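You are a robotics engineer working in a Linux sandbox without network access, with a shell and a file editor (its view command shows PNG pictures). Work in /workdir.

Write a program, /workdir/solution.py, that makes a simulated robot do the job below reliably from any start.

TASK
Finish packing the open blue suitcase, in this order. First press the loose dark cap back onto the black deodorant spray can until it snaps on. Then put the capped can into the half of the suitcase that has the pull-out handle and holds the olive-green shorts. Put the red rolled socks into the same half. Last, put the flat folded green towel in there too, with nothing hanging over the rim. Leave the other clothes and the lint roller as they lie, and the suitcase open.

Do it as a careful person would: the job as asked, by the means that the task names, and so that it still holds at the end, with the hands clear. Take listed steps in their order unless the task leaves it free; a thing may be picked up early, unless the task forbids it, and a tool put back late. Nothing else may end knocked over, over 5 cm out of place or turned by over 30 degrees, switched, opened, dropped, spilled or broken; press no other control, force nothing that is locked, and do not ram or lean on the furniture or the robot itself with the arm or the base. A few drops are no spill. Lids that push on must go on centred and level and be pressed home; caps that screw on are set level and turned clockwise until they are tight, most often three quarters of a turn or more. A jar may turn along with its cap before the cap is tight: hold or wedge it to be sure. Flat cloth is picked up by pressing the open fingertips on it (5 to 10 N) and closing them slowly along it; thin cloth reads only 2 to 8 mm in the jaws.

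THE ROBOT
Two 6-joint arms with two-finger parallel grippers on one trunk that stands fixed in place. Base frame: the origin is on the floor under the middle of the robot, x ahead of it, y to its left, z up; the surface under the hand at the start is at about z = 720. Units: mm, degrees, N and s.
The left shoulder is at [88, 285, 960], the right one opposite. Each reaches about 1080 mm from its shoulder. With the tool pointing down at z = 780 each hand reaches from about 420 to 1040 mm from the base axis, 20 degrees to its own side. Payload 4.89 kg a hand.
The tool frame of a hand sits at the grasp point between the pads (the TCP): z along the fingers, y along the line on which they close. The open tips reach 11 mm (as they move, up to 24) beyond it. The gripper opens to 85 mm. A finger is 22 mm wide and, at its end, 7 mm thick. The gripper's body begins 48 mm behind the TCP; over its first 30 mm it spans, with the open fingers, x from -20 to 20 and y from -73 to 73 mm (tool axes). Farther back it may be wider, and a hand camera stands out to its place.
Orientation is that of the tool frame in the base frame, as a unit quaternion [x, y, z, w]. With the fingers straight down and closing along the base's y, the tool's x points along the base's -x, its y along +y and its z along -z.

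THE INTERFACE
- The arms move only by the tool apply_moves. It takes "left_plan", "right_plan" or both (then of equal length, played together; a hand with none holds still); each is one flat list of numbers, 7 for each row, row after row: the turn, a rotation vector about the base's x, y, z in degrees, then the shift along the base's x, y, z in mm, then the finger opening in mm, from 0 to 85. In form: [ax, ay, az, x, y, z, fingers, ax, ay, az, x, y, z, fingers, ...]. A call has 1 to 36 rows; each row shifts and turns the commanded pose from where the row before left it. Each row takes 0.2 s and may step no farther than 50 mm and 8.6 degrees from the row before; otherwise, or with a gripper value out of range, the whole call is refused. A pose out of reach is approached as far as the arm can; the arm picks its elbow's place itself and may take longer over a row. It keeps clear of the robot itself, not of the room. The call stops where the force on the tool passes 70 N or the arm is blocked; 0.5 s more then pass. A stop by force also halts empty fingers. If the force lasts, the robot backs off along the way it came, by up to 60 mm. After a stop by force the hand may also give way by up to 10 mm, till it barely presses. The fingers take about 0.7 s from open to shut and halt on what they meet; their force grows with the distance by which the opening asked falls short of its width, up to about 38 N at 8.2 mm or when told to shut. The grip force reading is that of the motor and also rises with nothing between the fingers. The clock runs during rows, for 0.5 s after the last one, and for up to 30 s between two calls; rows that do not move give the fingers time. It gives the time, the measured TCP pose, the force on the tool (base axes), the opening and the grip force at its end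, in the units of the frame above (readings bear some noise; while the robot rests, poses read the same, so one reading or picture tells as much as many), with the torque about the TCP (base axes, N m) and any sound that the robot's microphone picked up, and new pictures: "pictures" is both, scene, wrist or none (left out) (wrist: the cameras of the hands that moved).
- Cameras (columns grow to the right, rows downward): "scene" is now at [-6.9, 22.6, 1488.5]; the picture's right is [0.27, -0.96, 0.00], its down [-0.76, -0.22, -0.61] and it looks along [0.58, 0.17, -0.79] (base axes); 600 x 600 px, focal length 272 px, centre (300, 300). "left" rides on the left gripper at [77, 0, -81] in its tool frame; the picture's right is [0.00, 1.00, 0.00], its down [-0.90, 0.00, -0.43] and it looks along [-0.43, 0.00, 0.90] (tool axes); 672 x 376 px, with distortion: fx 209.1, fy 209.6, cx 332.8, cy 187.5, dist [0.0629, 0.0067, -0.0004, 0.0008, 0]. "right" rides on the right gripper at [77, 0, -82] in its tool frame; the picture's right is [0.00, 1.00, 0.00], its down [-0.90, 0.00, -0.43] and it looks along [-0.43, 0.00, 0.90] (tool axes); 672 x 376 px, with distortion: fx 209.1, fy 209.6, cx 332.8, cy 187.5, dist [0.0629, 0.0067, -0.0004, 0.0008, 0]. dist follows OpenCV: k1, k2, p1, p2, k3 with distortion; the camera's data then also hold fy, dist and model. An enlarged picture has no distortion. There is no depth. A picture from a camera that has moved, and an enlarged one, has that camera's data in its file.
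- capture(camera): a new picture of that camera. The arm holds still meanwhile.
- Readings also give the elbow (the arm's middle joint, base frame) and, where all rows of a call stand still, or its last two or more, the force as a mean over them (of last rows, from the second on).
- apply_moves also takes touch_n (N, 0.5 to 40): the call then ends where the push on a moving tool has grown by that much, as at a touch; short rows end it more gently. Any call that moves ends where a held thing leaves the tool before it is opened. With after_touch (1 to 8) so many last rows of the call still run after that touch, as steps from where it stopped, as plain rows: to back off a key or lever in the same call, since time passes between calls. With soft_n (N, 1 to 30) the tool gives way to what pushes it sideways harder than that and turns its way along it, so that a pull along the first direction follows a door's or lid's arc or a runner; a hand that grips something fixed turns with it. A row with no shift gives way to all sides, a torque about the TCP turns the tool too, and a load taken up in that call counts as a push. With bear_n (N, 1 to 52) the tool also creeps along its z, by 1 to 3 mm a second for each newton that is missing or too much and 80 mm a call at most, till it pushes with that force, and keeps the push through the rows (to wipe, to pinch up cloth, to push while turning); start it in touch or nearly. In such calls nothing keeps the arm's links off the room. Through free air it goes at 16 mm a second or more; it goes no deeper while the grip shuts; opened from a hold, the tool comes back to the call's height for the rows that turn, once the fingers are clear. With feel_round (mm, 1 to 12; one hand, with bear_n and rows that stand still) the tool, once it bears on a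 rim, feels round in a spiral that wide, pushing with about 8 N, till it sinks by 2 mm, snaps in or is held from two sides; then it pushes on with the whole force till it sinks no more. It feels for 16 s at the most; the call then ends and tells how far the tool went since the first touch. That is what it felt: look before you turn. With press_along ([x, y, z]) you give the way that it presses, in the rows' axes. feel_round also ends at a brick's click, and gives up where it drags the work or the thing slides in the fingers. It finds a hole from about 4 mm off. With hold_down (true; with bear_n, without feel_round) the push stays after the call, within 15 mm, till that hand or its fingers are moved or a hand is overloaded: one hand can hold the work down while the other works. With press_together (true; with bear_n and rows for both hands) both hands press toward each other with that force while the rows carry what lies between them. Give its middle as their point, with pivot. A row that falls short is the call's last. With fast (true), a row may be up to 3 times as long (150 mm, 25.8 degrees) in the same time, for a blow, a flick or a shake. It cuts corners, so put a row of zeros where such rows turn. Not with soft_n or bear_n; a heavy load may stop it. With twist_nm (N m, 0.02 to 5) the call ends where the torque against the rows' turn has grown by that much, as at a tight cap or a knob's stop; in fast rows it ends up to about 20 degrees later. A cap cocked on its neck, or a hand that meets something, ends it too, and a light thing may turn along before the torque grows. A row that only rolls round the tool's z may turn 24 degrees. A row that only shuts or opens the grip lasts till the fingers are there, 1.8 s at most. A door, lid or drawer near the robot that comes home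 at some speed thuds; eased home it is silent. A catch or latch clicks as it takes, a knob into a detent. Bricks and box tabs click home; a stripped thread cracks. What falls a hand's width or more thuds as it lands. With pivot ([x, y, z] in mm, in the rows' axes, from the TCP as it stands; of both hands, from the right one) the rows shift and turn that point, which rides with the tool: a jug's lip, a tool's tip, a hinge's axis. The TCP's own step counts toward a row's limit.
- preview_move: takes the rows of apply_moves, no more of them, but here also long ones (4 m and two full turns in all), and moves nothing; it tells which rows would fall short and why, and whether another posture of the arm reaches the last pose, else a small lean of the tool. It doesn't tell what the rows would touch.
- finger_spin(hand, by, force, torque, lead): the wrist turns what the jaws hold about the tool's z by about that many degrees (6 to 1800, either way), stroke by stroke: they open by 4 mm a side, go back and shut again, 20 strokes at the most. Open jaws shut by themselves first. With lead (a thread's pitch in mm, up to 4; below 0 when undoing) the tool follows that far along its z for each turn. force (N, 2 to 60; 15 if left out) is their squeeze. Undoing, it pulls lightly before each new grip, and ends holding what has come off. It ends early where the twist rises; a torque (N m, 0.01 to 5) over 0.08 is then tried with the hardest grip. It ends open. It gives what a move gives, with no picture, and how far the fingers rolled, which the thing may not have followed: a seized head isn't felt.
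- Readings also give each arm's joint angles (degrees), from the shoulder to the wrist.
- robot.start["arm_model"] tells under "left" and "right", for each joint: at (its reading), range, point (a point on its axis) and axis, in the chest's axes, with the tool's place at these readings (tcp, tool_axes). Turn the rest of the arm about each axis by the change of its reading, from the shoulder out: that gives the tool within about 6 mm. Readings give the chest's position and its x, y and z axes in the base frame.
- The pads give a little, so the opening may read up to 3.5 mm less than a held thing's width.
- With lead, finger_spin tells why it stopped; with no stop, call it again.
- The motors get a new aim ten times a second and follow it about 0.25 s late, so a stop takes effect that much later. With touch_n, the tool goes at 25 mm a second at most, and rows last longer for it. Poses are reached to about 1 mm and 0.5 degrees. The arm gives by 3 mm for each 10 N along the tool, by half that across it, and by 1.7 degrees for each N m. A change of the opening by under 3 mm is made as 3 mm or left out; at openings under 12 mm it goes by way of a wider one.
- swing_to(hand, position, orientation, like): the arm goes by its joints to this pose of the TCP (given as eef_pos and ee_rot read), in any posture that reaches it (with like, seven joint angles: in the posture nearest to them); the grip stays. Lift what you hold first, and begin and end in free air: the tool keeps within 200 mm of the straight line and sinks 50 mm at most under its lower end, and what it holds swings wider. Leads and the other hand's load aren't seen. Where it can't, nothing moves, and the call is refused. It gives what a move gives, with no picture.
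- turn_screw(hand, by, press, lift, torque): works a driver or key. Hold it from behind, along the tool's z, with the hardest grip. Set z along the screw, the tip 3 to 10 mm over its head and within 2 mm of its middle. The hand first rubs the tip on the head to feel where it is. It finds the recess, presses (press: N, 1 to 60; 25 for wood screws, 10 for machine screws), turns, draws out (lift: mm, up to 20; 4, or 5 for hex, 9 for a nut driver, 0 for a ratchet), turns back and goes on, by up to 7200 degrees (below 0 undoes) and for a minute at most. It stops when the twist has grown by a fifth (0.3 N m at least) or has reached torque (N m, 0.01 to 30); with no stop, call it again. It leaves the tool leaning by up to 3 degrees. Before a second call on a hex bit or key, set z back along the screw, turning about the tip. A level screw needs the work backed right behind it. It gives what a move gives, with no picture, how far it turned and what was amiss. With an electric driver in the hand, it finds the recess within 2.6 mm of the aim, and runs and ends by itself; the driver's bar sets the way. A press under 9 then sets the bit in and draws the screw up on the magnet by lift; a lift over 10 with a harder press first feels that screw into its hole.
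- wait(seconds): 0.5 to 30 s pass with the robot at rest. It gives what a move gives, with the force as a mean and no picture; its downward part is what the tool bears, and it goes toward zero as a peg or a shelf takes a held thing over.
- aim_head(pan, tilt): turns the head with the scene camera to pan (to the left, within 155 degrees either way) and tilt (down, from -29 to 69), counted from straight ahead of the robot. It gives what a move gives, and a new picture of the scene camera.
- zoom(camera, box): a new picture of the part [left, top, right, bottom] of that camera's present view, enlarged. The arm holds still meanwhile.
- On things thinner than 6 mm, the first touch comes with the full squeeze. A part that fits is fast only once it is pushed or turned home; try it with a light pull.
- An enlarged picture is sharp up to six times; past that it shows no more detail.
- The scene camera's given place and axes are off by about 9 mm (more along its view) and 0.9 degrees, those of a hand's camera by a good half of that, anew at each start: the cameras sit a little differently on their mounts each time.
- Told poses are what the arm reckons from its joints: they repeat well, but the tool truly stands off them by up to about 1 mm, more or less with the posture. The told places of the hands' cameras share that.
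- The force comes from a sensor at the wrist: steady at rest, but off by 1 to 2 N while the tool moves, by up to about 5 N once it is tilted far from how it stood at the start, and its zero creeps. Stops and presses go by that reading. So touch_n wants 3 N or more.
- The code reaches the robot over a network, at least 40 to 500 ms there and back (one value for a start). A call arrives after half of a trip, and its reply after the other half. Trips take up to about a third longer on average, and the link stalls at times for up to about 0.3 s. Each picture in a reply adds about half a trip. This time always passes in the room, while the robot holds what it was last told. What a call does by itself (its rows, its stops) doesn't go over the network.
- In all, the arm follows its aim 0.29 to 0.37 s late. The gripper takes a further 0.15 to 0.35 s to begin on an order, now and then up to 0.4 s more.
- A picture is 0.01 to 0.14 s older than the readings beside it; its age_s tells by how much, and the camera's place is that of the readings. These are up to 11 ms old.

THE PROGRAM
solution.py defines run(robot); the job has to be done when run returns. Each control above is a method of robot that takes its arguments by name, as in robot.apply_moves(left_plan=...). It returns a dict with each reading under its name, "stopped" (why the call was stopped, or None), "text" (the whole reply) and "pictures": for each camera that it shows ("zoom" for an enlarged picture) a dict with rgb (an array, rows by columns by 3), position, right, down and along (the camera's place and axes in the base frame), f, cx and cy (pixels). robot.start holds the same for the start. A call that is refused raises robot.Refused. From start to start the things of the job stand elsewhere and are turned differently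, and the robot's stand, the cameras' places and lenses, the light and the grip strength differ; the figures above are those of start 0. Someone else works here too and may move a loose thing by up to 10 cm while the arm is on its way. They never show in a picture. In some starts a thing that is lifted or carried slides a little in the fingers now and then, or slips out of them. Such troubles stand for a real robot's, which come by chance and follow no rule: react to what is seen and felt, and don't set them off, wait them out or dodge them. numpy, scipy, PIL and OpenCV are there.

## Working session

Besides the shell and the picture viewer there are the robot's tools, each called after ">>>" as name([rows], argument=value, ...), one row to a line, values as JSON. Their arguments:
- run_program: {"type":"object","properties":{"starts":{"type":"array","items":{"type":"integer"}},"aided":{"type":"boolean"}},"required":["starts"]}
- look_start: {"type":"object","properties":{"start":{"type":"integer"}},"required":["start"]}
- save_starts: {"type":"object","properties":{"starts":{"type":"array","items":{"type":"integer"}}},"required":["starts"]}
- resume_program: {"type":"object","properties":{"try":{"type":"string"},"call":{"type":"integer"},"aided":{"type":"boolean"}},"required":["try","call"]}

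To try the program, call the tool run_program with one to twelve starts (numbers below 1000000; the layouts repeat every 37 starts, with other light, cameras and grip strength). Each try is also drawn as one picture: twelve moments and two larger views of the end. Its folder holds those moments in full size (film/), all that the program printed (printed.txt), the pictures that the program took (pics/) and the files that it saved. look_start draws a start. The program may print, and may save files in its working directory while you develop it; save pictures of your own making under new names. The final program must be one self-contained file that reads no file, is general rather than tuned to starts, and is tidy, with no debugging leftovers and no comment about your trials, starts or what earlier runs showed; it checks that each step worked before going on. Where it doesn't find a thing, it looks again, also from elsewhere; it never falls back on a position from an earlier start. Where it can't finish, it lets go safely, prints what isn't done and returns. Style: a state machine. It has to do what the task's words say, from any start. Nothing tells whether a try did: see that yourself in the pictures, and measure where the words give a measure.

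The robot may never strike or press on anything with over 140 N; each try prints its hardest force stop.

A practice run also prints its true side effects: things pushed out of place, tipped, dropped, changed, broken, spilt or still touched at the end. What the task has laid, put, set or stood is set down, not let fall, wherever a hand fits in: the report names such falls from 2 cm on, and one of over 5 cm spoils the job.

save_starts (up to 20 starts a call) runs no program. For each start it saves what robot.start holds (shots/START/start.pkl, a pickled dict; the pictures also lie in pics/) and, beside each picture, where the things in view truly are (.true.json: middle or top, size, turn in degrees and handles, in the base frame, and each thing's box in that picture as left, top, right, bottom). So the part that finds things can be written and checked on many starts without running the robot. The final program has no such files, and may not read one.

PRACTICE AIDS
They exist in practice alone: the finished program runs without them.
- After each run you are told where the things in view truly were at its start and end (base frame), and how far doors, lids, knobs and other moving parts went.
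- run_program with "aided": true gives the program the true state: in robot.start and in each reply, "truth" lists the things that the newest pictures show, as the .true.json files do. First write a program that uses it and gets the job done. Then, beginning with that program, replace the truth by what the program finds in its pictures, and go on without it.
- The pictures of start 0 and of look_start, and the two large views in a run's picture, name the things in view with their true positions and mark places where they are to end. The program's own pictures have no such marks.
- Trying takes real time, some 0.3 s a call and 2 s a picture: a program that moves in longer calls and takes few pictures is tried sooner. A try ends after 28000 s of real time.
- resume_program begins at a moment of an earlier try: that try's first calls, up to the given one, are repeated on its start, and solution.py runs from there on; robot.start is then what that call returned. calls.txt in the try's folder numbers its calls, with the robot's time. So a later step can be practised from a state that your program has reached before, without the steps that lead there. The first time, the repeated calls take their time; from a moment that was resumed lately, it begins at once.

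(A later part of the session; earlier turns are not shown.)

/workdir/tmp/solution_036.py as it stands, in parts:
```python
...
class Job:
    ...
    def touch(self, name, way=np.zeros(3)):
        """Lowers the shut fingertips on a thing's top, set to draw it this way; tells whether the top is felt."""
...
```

>>> resume_program(try="036_start1056", call=64, aided=true)

```text
start 1056: the program ran to its end; ended at 120 s after 0 calls; force stops 0; side effects: none; picture: runs/038_start1056/film.png
truly, at the start (base frame, mm): deodorant can middle [321.0, 135.0, 797.0], turned -88.0 degrees; suitcase middle [562.0, -134.0, 780.0], turned -90.0 degrees; clean rolled socks middle [750.0, 120.0, 748.0]; folded towel middle [402.0, 650.0, 725.0], its own corners [[507.0, 802.0, 723.0], [499.0, 799.0, 729.0], [500.0, 501.0, 728.0], [503.0, 503.0, 723.0]], 53% lying open; dirt-bike t-shirt middle [589.0, 327.0, 726.0], its own corners (two of the hem, then the upper outer ends) [[279.0, 272.0, 731.0], [278.0, 269.0, 727.0], [778.0, 295.0, 725.0], [758.0, 422.0, 732.0]], the middle of its top edge [858.0, 374.0, 722.0], 51% lying open; grey lint roller roll middle [582.0, 213.0, 748.0], turned to -0.7 degrees (shut 0.0, open 360.0); lint roller middle [505.0, 208.0, 745.0], turned -86.0 degrees; baggage label middle [578.0, 68.0, 816.0], its own corners [[547.0, 67.0, 794.0], [618.0, 69.0, 798.0], [587.0, 68.0, 829.0], [564.0, 67.0, 835.0]], 24% lying open; olive shorts middle [381.0, -106.0, 770.0], its own corners (two of the hem, then the upper outer ends) [[308.0, 11.0, 792.0], [308.0, -207.0, 756.0], [466.0, -184.0, 747.0], [423.0, 26.0, 747.0]], the middle of its top edge [424.0, -105.0, 747.0], 27% lying open; suitcase pull handle middle [457.0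, -148.0, 734.0], slid to 0.0 (shut 0.0, open 400.0)
truly, at the end (base frame, mm): deodorant can middle [283.0, 53.0, 744.0], turned -36.0 degrees; suitcase middle [562.0, -134.0, 780.0], turned -90.0 degrees; clean rolled socks middle [750.0, 120.0, 748.0]; folded towel middle [402.0, 650.0, 725.0], its own corners [[507.0, 802.0, 723.0], [499.0, 799.0, 729.0], [500.0, 501.0, 728.0], [503.0, 503.0, 723.0]], 53% lying open; lid middle [244.0, -2.0, 744.0], turned -36.0 degrees; olive shorts middle [381.0, -106.0, 770.0], its own corners (two of the hem, then the upper outer ends) [[308.0, 11.0, 792.0], [308.0, -207.0, 756.0], [466.0, -184.0, 747.0], [423.0, 26.0, 747.0]], the middle of its top edge [424.0, -105.0, 747.0], 27% lying open; baggage label middle [578.0, 68.0, 816.0], its own corners [[547.0, 67.0, 794.0], [618.0, 69.0, 798.0], [587.0, 68.0, 829.0], [564.0, 67.0, 835.0]], 24% lying open; pull handle release button middle [276.0, -148.0, 734.0], slid to -0.0 (shut 0.0, open 4.0); lock-side suitcase hook middle [405.0, -760.0, 815.0], turned to 90.0 degrees (shut 0.0, open 90.0); suitcase pull handle middle [457.0, -148.0, 734.0], slid to 0.0 (shut 0.0, open 400.0); lint roller middle [505.0, 208.0, 745.0], turned -86.0 degrees; grey lint roller roll middle [582.0, 213.0, 748.0], turned to -0.7 degrees (shut 0.0, open 360.0); suitcase lid middle [562.0, -553.0, 750.0], turned to 180.0 degrees (shut 0.0, open 180.0)
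truly, parts that move: grey lint roller roll turns from 0 (shut) to 360 (open) degrees: -0.7 at the start, -0.7 to -0.7 on the way, -0.7 at the end; suitcase pull handle slides from 0 (shut) to 400 (open) mm: 0 at the start, 0 to 0 on the way, 0 at the end; suitcase lid turns from 0 (shut) to 180 (open) degrees: 180 at the start, 180 to 180 on the way, 180 at the end; pull handle release button slides from 0 (shut) to 4 (open) mm: -0 at the start, -0 to -0 on the way, -0 at the end; lock-side suitcase hook turns from 0 (shut) to 90 (open) degrees: 90 at the start, 90 to 90 on the way, 90 at the end
t: 119.5
left_eef_pos: [325.0, 36.9, 966.5]
left_ee_rot: [0.131, 0.991, -0.002, 0.001]
left_contact_force: [0.3, -0.6, -0.1]
left_mean force: [0.4, -0.45, -0.05]
left_moment: [0.11, 0.05, -0.01]
left_gripper_width: 0.0
left_grasp_force: 24.7
left_joint angles: [38.5, -0.6, 0.0, 117.4, 116.9, 89.9, 23.4]
left_elbow: [52.0, 417.1, 1384.9]
right_eef_pos: [429.5, -640.5, 1099.8]
right_ee_rot: [0.0, 1.0, 0.0, 0.0]
right_contact_force: [0.0, -0.2, 0.1]
right_mean force: [-0.17, -0.07, 0.21]
right_moment: [0.05, -0.03, -0.01]
right_gripper_width: 85.2
right_grasp_force: 0.1
right_joint angles: [-49.0, -11.1, 0.0, 106.2, 95.2, 90.0, -49.0]
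right_elbow: [12.0, -354.0, 1377.1]
left joints allow a turn about the tool's z of: [190.0, -150.0]
chest position: [0.1, -0.2, 959.8]
chest axes: [[1.0, 0.0, 0.0], [0.0, 1.0, 0.0], [0.0, 0.0, 1.0]]
head pan, tilt: [18.2, 54.6]
```

>>> resume_program(try="036_start1056", call=65)

```text
start 1056: the program ran to its end; ended at 123 s after 0 calls; force stops 1, the hardest at 211 N; side effects: none; picture: runs/039_start1056/film.png
truly, at the start (base frame, mm): deodorant can middle [321.0, 135.0, 797.0], turned -88.0 degrees; suitcase middle [562.0, -134.0, 780.0], turned -90.0 degrees; clean rolled socks middle [750.0, 120.0, 748.0]; folded towel middle [402.0, 650.0, 725.0], its own corners [[507.0, 802.0, 723.0], [499.0, 799.0, 729.0], [500.0, 501.0, 728.0], [503.0, 503.0, 723.0]], 53% lying open; dirt-bike t-shirt middle [589.0, 327.0, 726.0], its own corners (two of the hem, then the upper outer ends) [[279.0, 272.0, 731.0], [278.0, 269.0, 727.0], [778.0, 295.0, 725.0], [758.0, 422.0, 732.0]], the middle of its top edge [858.0, 374.0, 722.0], 51% lying open; grey lint roller roll middle [582.0, 213.0, 748.0], turned to -0.7 degrees (shut 0.0, open 360.0); lint roller middle [505.0, 208.0, 745.0], turned -86.0 degrees; baggage label middle [578.0, 68.0, 816.0], its own corners [[547.0, 67.0, 794.0], [618.0, 69.0, 798.0], [587.0, 68.0, 829.0], [564.0, 67.0, 835.0]], 24% lying open; olive shorts middle [381.0, -106.0, 770.0], its own corners (two of the hem, then the upper outer ends) [[308.0, 11.0, 792.0], [308.0, -207.0, 756.0], [466.0, -184.0, 747.0], [423.0, 26.0, 747.0]], the middle of its top edge [424.0, -105.0, 747.0], 27% lying open; suitcase pull handle middle [457.0, -148.0, 734.0], slid to 0.0 (shut 0.0, open 400.0)
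truly, at the end (base frame, mm): deodorant can middle [283.0, 53.0, 744.0], turned -36.0 degrees; suitcase middle [562.0, -134.0, 780.0], turned -90.0 degrees; clean rolled socks middle [750.0, 120.0, 748.0]; folded towel middle [402.0, 650.0, 725.0], its own corners [[507.0, 802.0, 723.0], [499.0, 799.0, 729.0], [500.0, 501.0, 728.0], [503.0, 503.0, 723.0]], 53% lying open; lid middle [244.0, -2.0, 744.0], turned -36.0 degrees; olive shorts middle [382.0, -106.0, 770.0], its own corners (two of the hem, then the upper outer ends) [[309.0, 12.0, 792.0], [308.0, -207.0, 756.0], [467.0, -184.0, 747.0], [424.0, 27.0, 747.0]], the middle of its top edge [425.0, -105.0, 747.0], 27% lying open; pull handle release button middle [276.0, -147.0, 734.0], slid to -0.0 (shut 0.0, open 4.0); suitcase pull handle middle [458.0, -148.0, 734.0], slid to 0.0 (shut 0.0, open 400.0); baggage label middle [578.0, 67.0, 816.0], its own corners [[548.0, 66.0, 794.0], [619.0, 68.0, 798.0], [588.0, 67.0, 829.0], [564.0, 67.0, 835.0]], 24% lying open; lint roller middle [505.0, 208.0, 745.0], turned -86.0 degrees; lock-side suitcase hook middle [405.0, -760.0, 815.0], turned to 90.0 degrees (shut 0.0, open 90.0); grey lint roller roll middle [582.0, 213.0, 748.0], turned to -0.7 degrees (shut 0.0, open 360.0); suitcase lid middle [562.0, -553.0, 750.0], turned to 180.0 degrees (shut 0.0, open 180.0); dirt-bike t-shirt middle [589.0, 327.0, 726.0], its own corners (two of the hem, then the upper outer ends) [[279.0, 272.0, 731.0], [278.0, 269.0, 727.0], [778.0, 295.0, 725.0], [758.0, 422.0, 732.0]], the middle of its top edge [858.0, 374.0, 722.0], 51% lying open
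truly, parts that move: grey lint roller roll turns from 0 (shut) to 360 (open) degrees: -0.7 at the start, -0.7 to -0.7 on the way, -0.7 at the end; suitcase pull handle slides from 0 (shut) to 400 (open) mm: 0 at the start, 0 to 0 on the way, 0 at the end; pull handle release button slides from 0 (shut) to 4 (open) mm: -0 at the start, -0 to -0 on the way, -0 at the end; lock-side suitcase hook turns from 0 (shut) to 90 (open) degrees: 90 at the start, 90 to 90 on the way, 90 at the end; suitcase lid turns from 0 (shut) to 180 (open) degrees: 180 at the start, 180 to 180 on the way, 180 at the end
t: 122.6
left_eef_pos: [284.6, 40.5, 860.6]
left_ee_rot: [0.528, 0.808, 0.222, 0.138]
left_contact_force: [0.1, 0.8, 2.2]
left_moment: [-0.14, 0.17, -0.03]
left_gripper_width: 9.6
left_grasp_force: 1.2
left_joint angles: [57.7, 12.2, 0.0, 130.8, 147.2, 120.1, -9.7]
left_elbow: [102.0, 340.0, 1375.1]
right_eef_pos: [429.4, -640.3, 1099.9]
right_ee_rot: [0.0, 1.0, 0.0, 0.0]
right_contact_force: [0.1, 0.2, 0.5]
right_moment: [0.01, 0.02, 0.02]
right_gripper_width: 85.2
right_grasp_force: 0.1
right_joint angles: [-49.0, -11.0, 0.0, 106.2, 95.2, 90.0, -49.0]
right_elbow: [12.0, -354.1, 1376.9]
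left joints allow a turn about the tool's z of: [160.0, -180.0]
chest position: [-0.0, 0.1, 959.8]
chest axes: [[1.0, 0.0, 0.0001], [0.0, 1.0, -0.0004], [-0.0001, 0.0004, 1.0]]
head pan, tilt: [18.2, 54.6]
stops so far: 1, the hardest at 211 N
stopped in row 11 (left hand): the force on the tool passed its limit at 211 N (the readings are from after the stop); the commanded pose is now the measured one
```

```bash
cd /workdir; cat dev/log.py | head -40; cat > solution.py <<'EOF'
def run(robot):
    s = robot.start
    print({k: s.get(k) for k in ("t", "left_eef_pos", "left_ee_rot", "left_contact_force", "left_gripper_width", "left_grasp_force", "stopped")})
EOF
```

```text
import sys,json,glob
def find(run):
    return run if '_' in run else sorted(glob.glob(f'/workdir/runs/*_start{run}'))[-1].split('/')[-1]
def load(run): return [json.loads(l) for l in open(f'/workdir/runs/{find(run)}/log.jsonl')]
SHORT={'deodorant can':'can','lid':'cap','clean rolled socks':'socks','folded towel':'towel'}
def show(run,a=0,b=999,names=('can','cap'),moves=True):
    for d in load(run):
        if not a<=d['n']<=b: continue
        if d.get('notes'): print('     >',' ; '.join(d['notes']))
        if not moves or d['call']=='end': continue
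        kw=d['kw']; h='right' if 'right_plan' in kw or kw.get('camera')=='right' else 'left'
        T=' '.join(f"{SHORT[t['name']]}{[int(v) for v in t['centre']]}t{t.get('tilt','')}".replace(' ','') for t in d.get('truth') or [] if SHORT.get(t['name']) in names)
        if d['call'] in('zoom','capture'): print(d['n'],d['call'],kw['camera'],*d['heard'],T); continue
        print(d['n'],d['t'],d['state'],*(['R'] if h=='right' else []),*([] if d['call']=='apply_moves' else [d['call']]),' '.join(f'{k[:5]}={v}' for k,v in kw.items() if 'plan' not in k),str(d.get(h+'_eef_pos')).replace(' ',''),'Fz',d.get(h+'_contact_force')[2],'w',d.get(h+'_gripper_width'),(d.get('stopped') or '')[:25],*d['heard'],T)
if __name__=='__main__':
    a=sys.argv; show(a[1],int(a[2]),int(a[3]),a[4].split(',') if len(a)>4 else ('can','cap'),not(len(a)>4 and a[4]=='notes'))
```

>>> resume_program(try="036_start1056", call=84)

```text
start 1056: the program ran to its end; ended at 162 s after 0 calls; force stops 1, the hardest at 211 N; side effects: none; picture: runs/040_start1056/film.png
truly, at the start (base frame, mm): deodorant can middle [321.0, 135.0, 797.0], turned -88.0 degrees; suitcase middle [562.0, -134.0, 780.0], turned -90.0 degrees; clean rolled socks middle [750.0, 120.0, 748.0]; folded towel middle [402.0, 650.0, 725.0], its own corners [[507.0, 802.0, 723.0], [499.0, 799.0, 729.0], [500.0, 501.0, 728.0], [503.0, 503.0, 723.0]], 53% lying open; dirt-bike t-shirt middle [589.0, 327.0, 726.0], its own corners (two of the hem, then the upper outer ends) [[279.0, 272.0, 731.0], [278.0, 269.0, 727.0], [778.0, 295.0, 725.0], [758.0, 422.0, 732.0]], the middle of its top edge [858.0, 374.0, 722.0], 51% lying open; grey lint roller roll middle [582.0, 213.0, 748.0], turned to -0.7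 degrees (shut 0.0, open 360.0); lint roller middle [505.0, 208.0, 745.0], turned -86.0 degrees; baggage label middle [578.0, 68.0, 816.0], its own corners [[547.0, 67.0, 794.0], [618.0, 69.0, 798.0], [587.0, 68.0, 829.0], [564.0, 67.0, 835.0]], 24% lying open; olive shorts middle [381.0, -106.0, 770.0], its own corners (two of the hem, then the upper outer ends) [[308.0, 11.0, 792.0], [308.0, -207.0, 756.0], [466.0, -184.0, 747.0], [423.0, 26.0, 747.0]], the middle of its top edge [424.0, -105.0, 747.0], 27% lying open; suitcase pull handle middle [457.0, -148.0, 734.0], slid to 0.0 (shut 0.0, open 400.0)
truly, at the end (base frame, mm): deodorant can middle [286.0, 90.0, 744.0], turned -31.0 degrees; suitcase middle [562.0, -134.0, 780.0], turned -90.0 degrees; clean rolled socks middle [750.0, 120.0, 748.0]; folded towel middle [402.0, 650.0, 725.0], its own corners [[507.0, 802.0, 723.0], [499.0, 799.0, 729.0], [500.0, 501.0, 728.0], [503.0, 503.0, 723.0]], 53% lying open; lid middle [251.0, 32.0, 744.0], turned -31.0 degrees; olive shorts middle [382.0, -106.0, 770.0], its own corners (two of the hem, then the upper outer ends) [[309.0, 12.0, 792.0], [308.0, -207.0, 756.0], [467.0, -184.0, 747.0], [424.0, 27.0, 747.0]], the middle of its top edge [425.0, -105.0, 747.0], 27% lying open; pull handle release button middle [276.0, -147.0, 734.0], slid to -0.0 (shut 0.0, open 4.0); lock-side suitcase hook middle [405.0, -760.0, 815.0], turned to 90.0 degrees (shut 0.0, open 90.0); lint roller middle [505.0, 208.0, 745.0], turned -86.0 degrees; baggage label middle [578.0, 67.0, 816.0], its own corners [[548.0, 66.0, 794.0], [619.0, 68.0, 798.0], [588.0, 67.0, 829.0], [564.0, 67.0, 835.0]], 24% lying open; suitcase pull handle middle [458.0, -148.0, 734.0], slid to 0.0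 (shut 0.0, open 400.0); grey lint roller roll middle [582.0, 213.0, 748.0], turned to -0.7 degrees (shut 0.0, open 360.0); suitcase lid middle [562.0, -553.0, 750.0], turned to 180.0 degrees (shut 0.0, open 180.0); dirt-bike t-shirt middle [589.0, 327.0, 726.0], its own corners (two of the hem, then the upper outer ends) [[279.0, 272.0, 731.0], [278.0, 269.0, 727.0], [778.0, 295.0, 725.0], [758.0, 422.0, 732.0]], the middle of its top edge [858.0, 374.0, 722.0], 51% lying open
truly, parts that move: grey lint roller roll turns from 0 (shut) to 360 (open) degrees: -0.7 at the start, -0.7 to -0.7 on the way, -0.7 at the end; suitcase pull handle slides from 0 (shut) to 400 (open) mm: 0 at the start, 0 to 0 on the way, 0 at the end; pull handle release button slides from 0 (shut) to 4 (open) mm: -0 at the start, -0 to -0 on the way, -0 at the end; lock-side suitcase hook turns from 0 (shut) to 90 (open) degrees: 90 at the start, 90 to 90 on the way, 90 at the end; suitcase lid turns from 0 (shut) to 180 (open) degrees: 180 at the start, 180 to 180 on the way, 180 at the end
{'t': 162.0, 'left_eef_pos': [241.9, 110.1, 870.4], 'left_ee_rot': [-0.473, 0.842, -0.226, 0.126], 'left_contact_force': [-1.1, 1.2, -0.4], 'left_gripper_width': 33.2, 'left_grasp_force': 0.0, 'stopped': None}
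```

```bash
cd /workdir
cat > solution.py <<'EOF'
def run(robot):
    print(robot.start["text"][:1500])
    import numpy as np
    for plan in ([0,0,0,0,0,-20,62]*5, [0,0,0,8,-4,-20,62]*5):
        print(robot.preview_move(left_plan=plan))
EOF
```

```text
(no output)
```

>>> resume_program(try="036_start1056", call=83)

```text
start 1056: the program ran to its end; ended at 161 s after 2 calls; force stops 1, the hardest at 211 N; side effects: none; picture: runs/041_start1056/film.png
truly, at the start (base frame, mm): deodorant can middle [321.0, 135.0, 797.0], turned -88.0 degrees; suitcase middle [562.0, -134.0, 780.0], turned -90.0 degrees; clean rolled socks middle [750.0, 120.0, 748.0]; folded towel middle [402.0, 650.0, 725.0], its own corners [[507.0, 802.0, 723.0], [499.0, 799.0, 729.0], [500.0, 501.0, 728.0], [503.0, 503.0, 723.0]], 53% lying open; dirt-bike t-shirt middle [589.0, 327.0, 726.0], its own corners (two of the hem, then the upper outer ends) [[279.0, 272.0, 731.0], [278.0, 269.0, 727.0], [778.0, 295.0, 725.0], [758.0, 422.0, 732.0]], the middle of its top edge [858.0, 374.0, 722.0], 51% lying open; grey lint roller roll middle [582.0, 213.0, 748.0], turned to -0.7 degrees (shut 0.0, open 360.0); lint roller middle [505.0, 208.0, 745.0], turned -86.0 degrees; baggage label middle [578.0, 68.0, 816.0], its own corners [[547.0, 67.0, 794.0], [618.0, 69.0, 798.0], [587.0, 68.0, 829.0], [564.0, 67.0, 835.0]], 24% lying open; olive shorts middle [381.0, -106.0, 770.0], its own corners (two of the hem, then the upper outer ends) [[308.0, 11.0, 792.0], [308.0, -207.0, 756.0], [466.0, -184.0, 747.0], [423.0, 26.0, 747.0]], the middle of its top edge [424.0, -105.0, 747.0], 27% lying open; suitcase pull handle middle [457.0, -148.0, 734.0], slid to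 0.0 (shut 0.0, open 400.0)
truly, at the end (base frame, mm): deodorant can middle [286.0, 90.0, 744.0], turned -31.0 degrees; suitcase middle [562.0, -134.0, 780.0], turned -90.0 degrees; clean rolled socks middle [750.0, 120.0, 748.0]; folded towel middle [402.0, 650.0, 725.0], its own corners [[507.0, 802.0, 723.0], [499.0, 799.0, 729.0], [500.0, 501.0, 728.0], [503.0, 503.0, 723.0]], 53% lying open; lid middle [251.0, 32.0, 744.0], turned -31.0 degrees; olive shorts middle [382.0, -106.0, 770.0], its own corners (two of the hem, then the upper outer ends) [[309.0, 12.0, 792.0], [308.0, -207.0, 756.0], [467.0, -184.0, 747.0], [424.0, 27.0, 747.0]], the middle of its top edge [425.0, -105.0, 747.0], 27% lying open; pull handle release button middle [276.0, -147.0, 734.0], slid to -0.0 (shut 0.0, open 4.0); lock-side suitcase hook middle [405.0, -760.0, 815.0], turned to 90.0 degrees (shut 0.0, open 90.0); lint roller middle [505.0, 208.0, 745.0], turned -86.0 degrees; baggage label middle [578.0, 67.0, 816.0], its own corners [[548.0, 66.0, 794.0], [619.0, 68.0, 798.0], [588.0, 67.0, 829.0], [564.0, 67.0, 835.0]], 24% lying open; suitcase pull handle middle [458.0, -148.0, 734.0], slid to 0.0 (shut 0.0, open 400.0); grey lint roller roll middle [582.0, 213.0, 748.0], turned to -0.7 degrees (shut 0.0, open 360.0); suitcase lid middle [562.0, -553.0, 750.0], turned to 180.0 degrees (shut 0.0, open 180.0); dirt-bike t-shirt middle [589.0, 327.0, 726.0], its own corners (two of the hem, then the upper outer ends) [[279.0, 272.0, 731.0], [278.0, 269.0, 727.0], [778.0, 295.0, 725.0], [758.0, 422.0, 732.0]], the middle of its top edge [858.0, 374.0, 722.0], 51% lying open
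truly, parts that move: grey lint roller roll turns from 0 (shut) to 360 (open) degrees: -0.7 at the start, -0.7 to -0.7 on the way, -0.7 at the end; suitcase pull handle slides from 0 (shut) to 400 (open) mm: 0 at the start, 0 to 0 on the way, 0 at the end; pull handle release button slides from 0 (shut) to 4 (open) mm: -0 at the start, -0 to -0 on the way, -0 at the end; lock-side suitcase hook turns from 0 (shut) to 90 (open) degrees: 90 at the start, 90 to 90 on the way, 90 at the end; suitcase lid turns from 0 (shut) to 180 (open) degrees: 180 at the start, 180 to 180 on the way, 180 at the end
t: 160.2
left_eef_pos: [241.8, 110.1, 870.4]
left_ee_rot: [-0.473, 0.842, -0.226, 0.126]
left_contact_force: [-0.9, 1.4, -0.4]
left_moment: [-0.19, -0.13, -0.03]
left_gripper_width: 62.4
left_grasp_force: 0.0
left_joint angles: [41.1, -4.9, 0.0, 159.1, 183.8, 94.7, 98.4]
left_elbow: [28.0, 439.0, 1383.1]
left hand out of reach, approached as far as the arm can: row 1 (row 1: the arm would meet the robot's body; short by 5.0 mm and 0.0 degrees)
right_eef_pos: [429.5, -640.2, 1099.6]
right_ee_rot: [0.0, 1.0, 0.0, 0.0]
right_contact_force: [0.3, -0.1, 0.0]
right_moment: [0.02, -0.01, 0.01]
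right_gripper_width: 85.2
right_grasp_force: 0.1
right_joint angles: [-49.0, -11.1, 0.0, 106.3, 95.2, 90.0, -48.9]
right_elbow: [12.0, -354.1, 1376.9]
left joints allow a turn about the tool's z of: [270.0, -70.0]
chest position: [0.1, -0.2, 959.8]
chest axes: [[1.0, 0.0, 0.0], [0.0, 1.0, 0.0], [0.0, 0.0, 1.0]]
head pan, tilt: [18.2, 54.6]
stops so far: 1, the hardest at 211 N
{'stopped': None, 'text': "left hand would fall short: row 1, 2, 3, 4, 5 (row 1: the arm would meet the robot's body; short by 20.0 mm and 0.0 degrees; no clear posture reaches the last pose from here; it does with the tool turned by [-11.0, 7.0, -8.0] degrees about the base axes)", 'left hand would fall short': "row 1, 2, 3, 4, 5 (row 1: the arm would meet the robot's body; short by 20.0 mm and 0.0 degrees; no clear posture reaches the last pose from here; it does with the tool turned by [-11.0, 7.0, -8.0] degrees about the base axes)", 'pictures': {}}
{'stopped': None, 'text': "left hand would fall short: row 1, 2, 3, 4, 5 (row 1: the arm would meet the robot's body; short by 22.0 mm and 0.0 degrees; another posture of the arm reaches the last pose)", 'left hand would fall short': "row 1, 2, 3, 4, 5 (row 1: the arm would meet the robot's body; short by 22.0 mm and 0.0 degrees; another posture of the arm reaches the last pose)", 'pictures': {}}
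```

```bash
cd /workdir && cat > tmp/slips.py <<'EOF'
import glob,json,numpy as np
rows=[];folds=[]
for f in sorted(glob.glob('runs/0[1-9]*/log.jsonl')):
    run=f.split('/')[1]
    if int(run[:3])<19: continue
    pr=open(f.replace('log.jsonl','printed.txt')).read()
    L=[json.loads(l) for l in open(f)]
    el=[(abs(d['left_joint angles'][3]),d['state']) for d in L if 'left_joint angles' in d]
    folds.append((max(el),run))
    short=[(d['n'],d['state'],[v[:70] for k,v in d.items() if 'out of reach' in k]) for d in L if any('out of reach' in k for k in d)]
    if short: print('SHORT',run,short[:4])
    if 'DROP' in pr: continue
    for i,d in enumerate(L):
        if any('Slipped' in n for n in d.get('notes',[])):
            s=L[i-1]; 
            g=max(j for j in range(i) if L[j].get('left_grasp_force',99)<5 and 'left_grasp_force' in L[j])
            can0=[t for dd in L[:3] for t in dd.get('truth') or [] if t['name']=='deodorant can']
            case=[t for dd in L for t in dd.get('truth') or [] if t['name']=='suitcase'][:1]
            later=[t for dd in L[i:i+8] for t in dd.get('truth') or [] if t['name']=='deodorant can'][:1]
            c=np.array(case[0]['centre']) if case else np.zeros(3)
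            c[2]=0
            print(run,s['state'],'call+',i-1-g,'dt',round(s['t']-L[g+1]['t'],1),'tcp',(np.array(s['left_eef_pos'])-c).round().tolist(),'->',(np.array(later[0]['centre'])-c).round().tolist() if later else None)
print(sorted(folds,reverse=True)[:12])
EOF
python3 tmp/slips.py
```

```text
019_start104 pack_can call+ 0 dt -1.5 tcp [70.0, 78.0, 964.0] -> [-55.0, -2.0, 770.0]
019_start200 pack_can call+ 0 dt -1.6 tcp [172.0, -24.0, 953.0] -> [225.0, -5.0, 770.0]
019_start204 pack_can call+ 0 dt -1.7 tcp [42.0, 84.0, 995.0] -> [-22.0, 1.0, 770.0]
019_start206 pack_can call+ 0 dt -1.7 tcp [-202.0, 250.0, 967.0] -> [-258.0, 243.0, 797.0]
019_start206 pack_can call+ 0 dt -1.7 tcp [133.0, -2.0, 956.0] -> [93.0, 5.0, 770.0]
SHORT 022_start0 [(107, 'turn_cap', ['row 3 (row 3: joint 3 at its end (1 is at the shoulder); short by 11.0']), (114, 'turn_cap', ['row 3 (row 3: joint 3 at its end (1 is at the shoulder); short by 20.0']), (116, 'turn_cap', ['row 1 (row 1: joint 3 at its end (1 is at the shoulder); short by 11.0']), (122, 'turn_cap', ['row 3 (row 3: joint 3 at its end (1 is at the shoulder); short by 20.0'])]
SHORT 023_start2 [(143, 'lay_towel', ['row 28 (row 28: joint 3 at its end (1 is at the shoulder); short by 21'])]
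024_start312 pack_can call+ 0 dt -1.4 tcp [71.0, 80.0, 976.0] -> [-66.0, 13.0, 770.0]
034_start1041 pack_can call+ 0 dt -1.3 tcp [174.0, -21.0, 869.0] -> [181.0, -19.0, 770.0]
034_start1041 pack_can call+ 0 dt -1.6 tcp [180.0, -11.0, 924.0] -> [194.0, -5.0, 770.0]
034_start2036 pack_can call+ 0 dt -1.7 tcp [70.0, 78.0, 1000.0] -> [38.0, -169.0, 770.0]
034_start2086 pack_can call+ 0 dt -1.4 tcp [20.0, 91.0, 995.0] -> [-29.0, -163.0, 770.0]
037_start1056 pack_can call+ 0 dt -1.4 tcp [71.0, 79.0, 1006.0] -> [43.0, -62.0, 770.0]
037_start1056 pack_can call+ 0 dt -1.4 tcp [40.0, -66.0, 902.0] -> [44.0, -74.0, 770.0]
[((152.2, 'seat_cap'), '023_start4'), ((151.8, 'seat_cap'), '023_start0'), ((150.3, 'survey'), '021_start6'), ((150.1, 'survey'), '022_start6'), ((149.9, 'turn_cap'), '022_start0'), ((149.9, 'turn_cap'), '021_start0'), ((148.1, 'seat_cap'), '035_start2016'), ((147.9, 'seat_cap'), '034_start2016'), ((147.5, 'seat_cap'), '024_start314'), ((146.9, 'seat_cap'), '019_start203'), ((145.4, 'take_towel'), '020_start5'), ((144.6, 'seat_cap'), '034_start2054')]
```

```bash
cd /workdir && cat dev/ends.py; python3 dev/ends.py '036*'
```

```text
"""python3 dev/ends.py PATTERN... -> tmp/m.png : each run's last overview picture"""
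import sys,glob,cv2,numpy as np,os
ims=[]
for p in sys.argv[1:]:
    for r in sorted(glob.glob('/workdir/runs/'+p)):
        f=sorted(glob.glob(r+'/pics/*_zoom.png'),key=lambda f:int(os.path.basename(f).split('_')[0]))[-1]
        im=cv2.imread(f); h,w=im.shape[:2]; im=(255*(im/255.)**0.75).astype(np.uint8)
        im=cv2.resize(im,(400,int(400*h/w)),interpolation=cv2.INTER_AREA); im=np.pad(im,((0,max(0,225-len(im))),(0,0),(0,0)))[:225].copy()
        cv2.putText(im,r.split('/')[-1],(2,14),0,0.5,(0,255,255)); ims.append(im)
ims+=[np.zeros_like(ims[0])]*(-len(ims)%4)
cv2.imwrite('/workdir/tmp/m.png',np.vstack([np.hstack(ims[i:i+4]) for i in range(0,len(ims),4)]))
```

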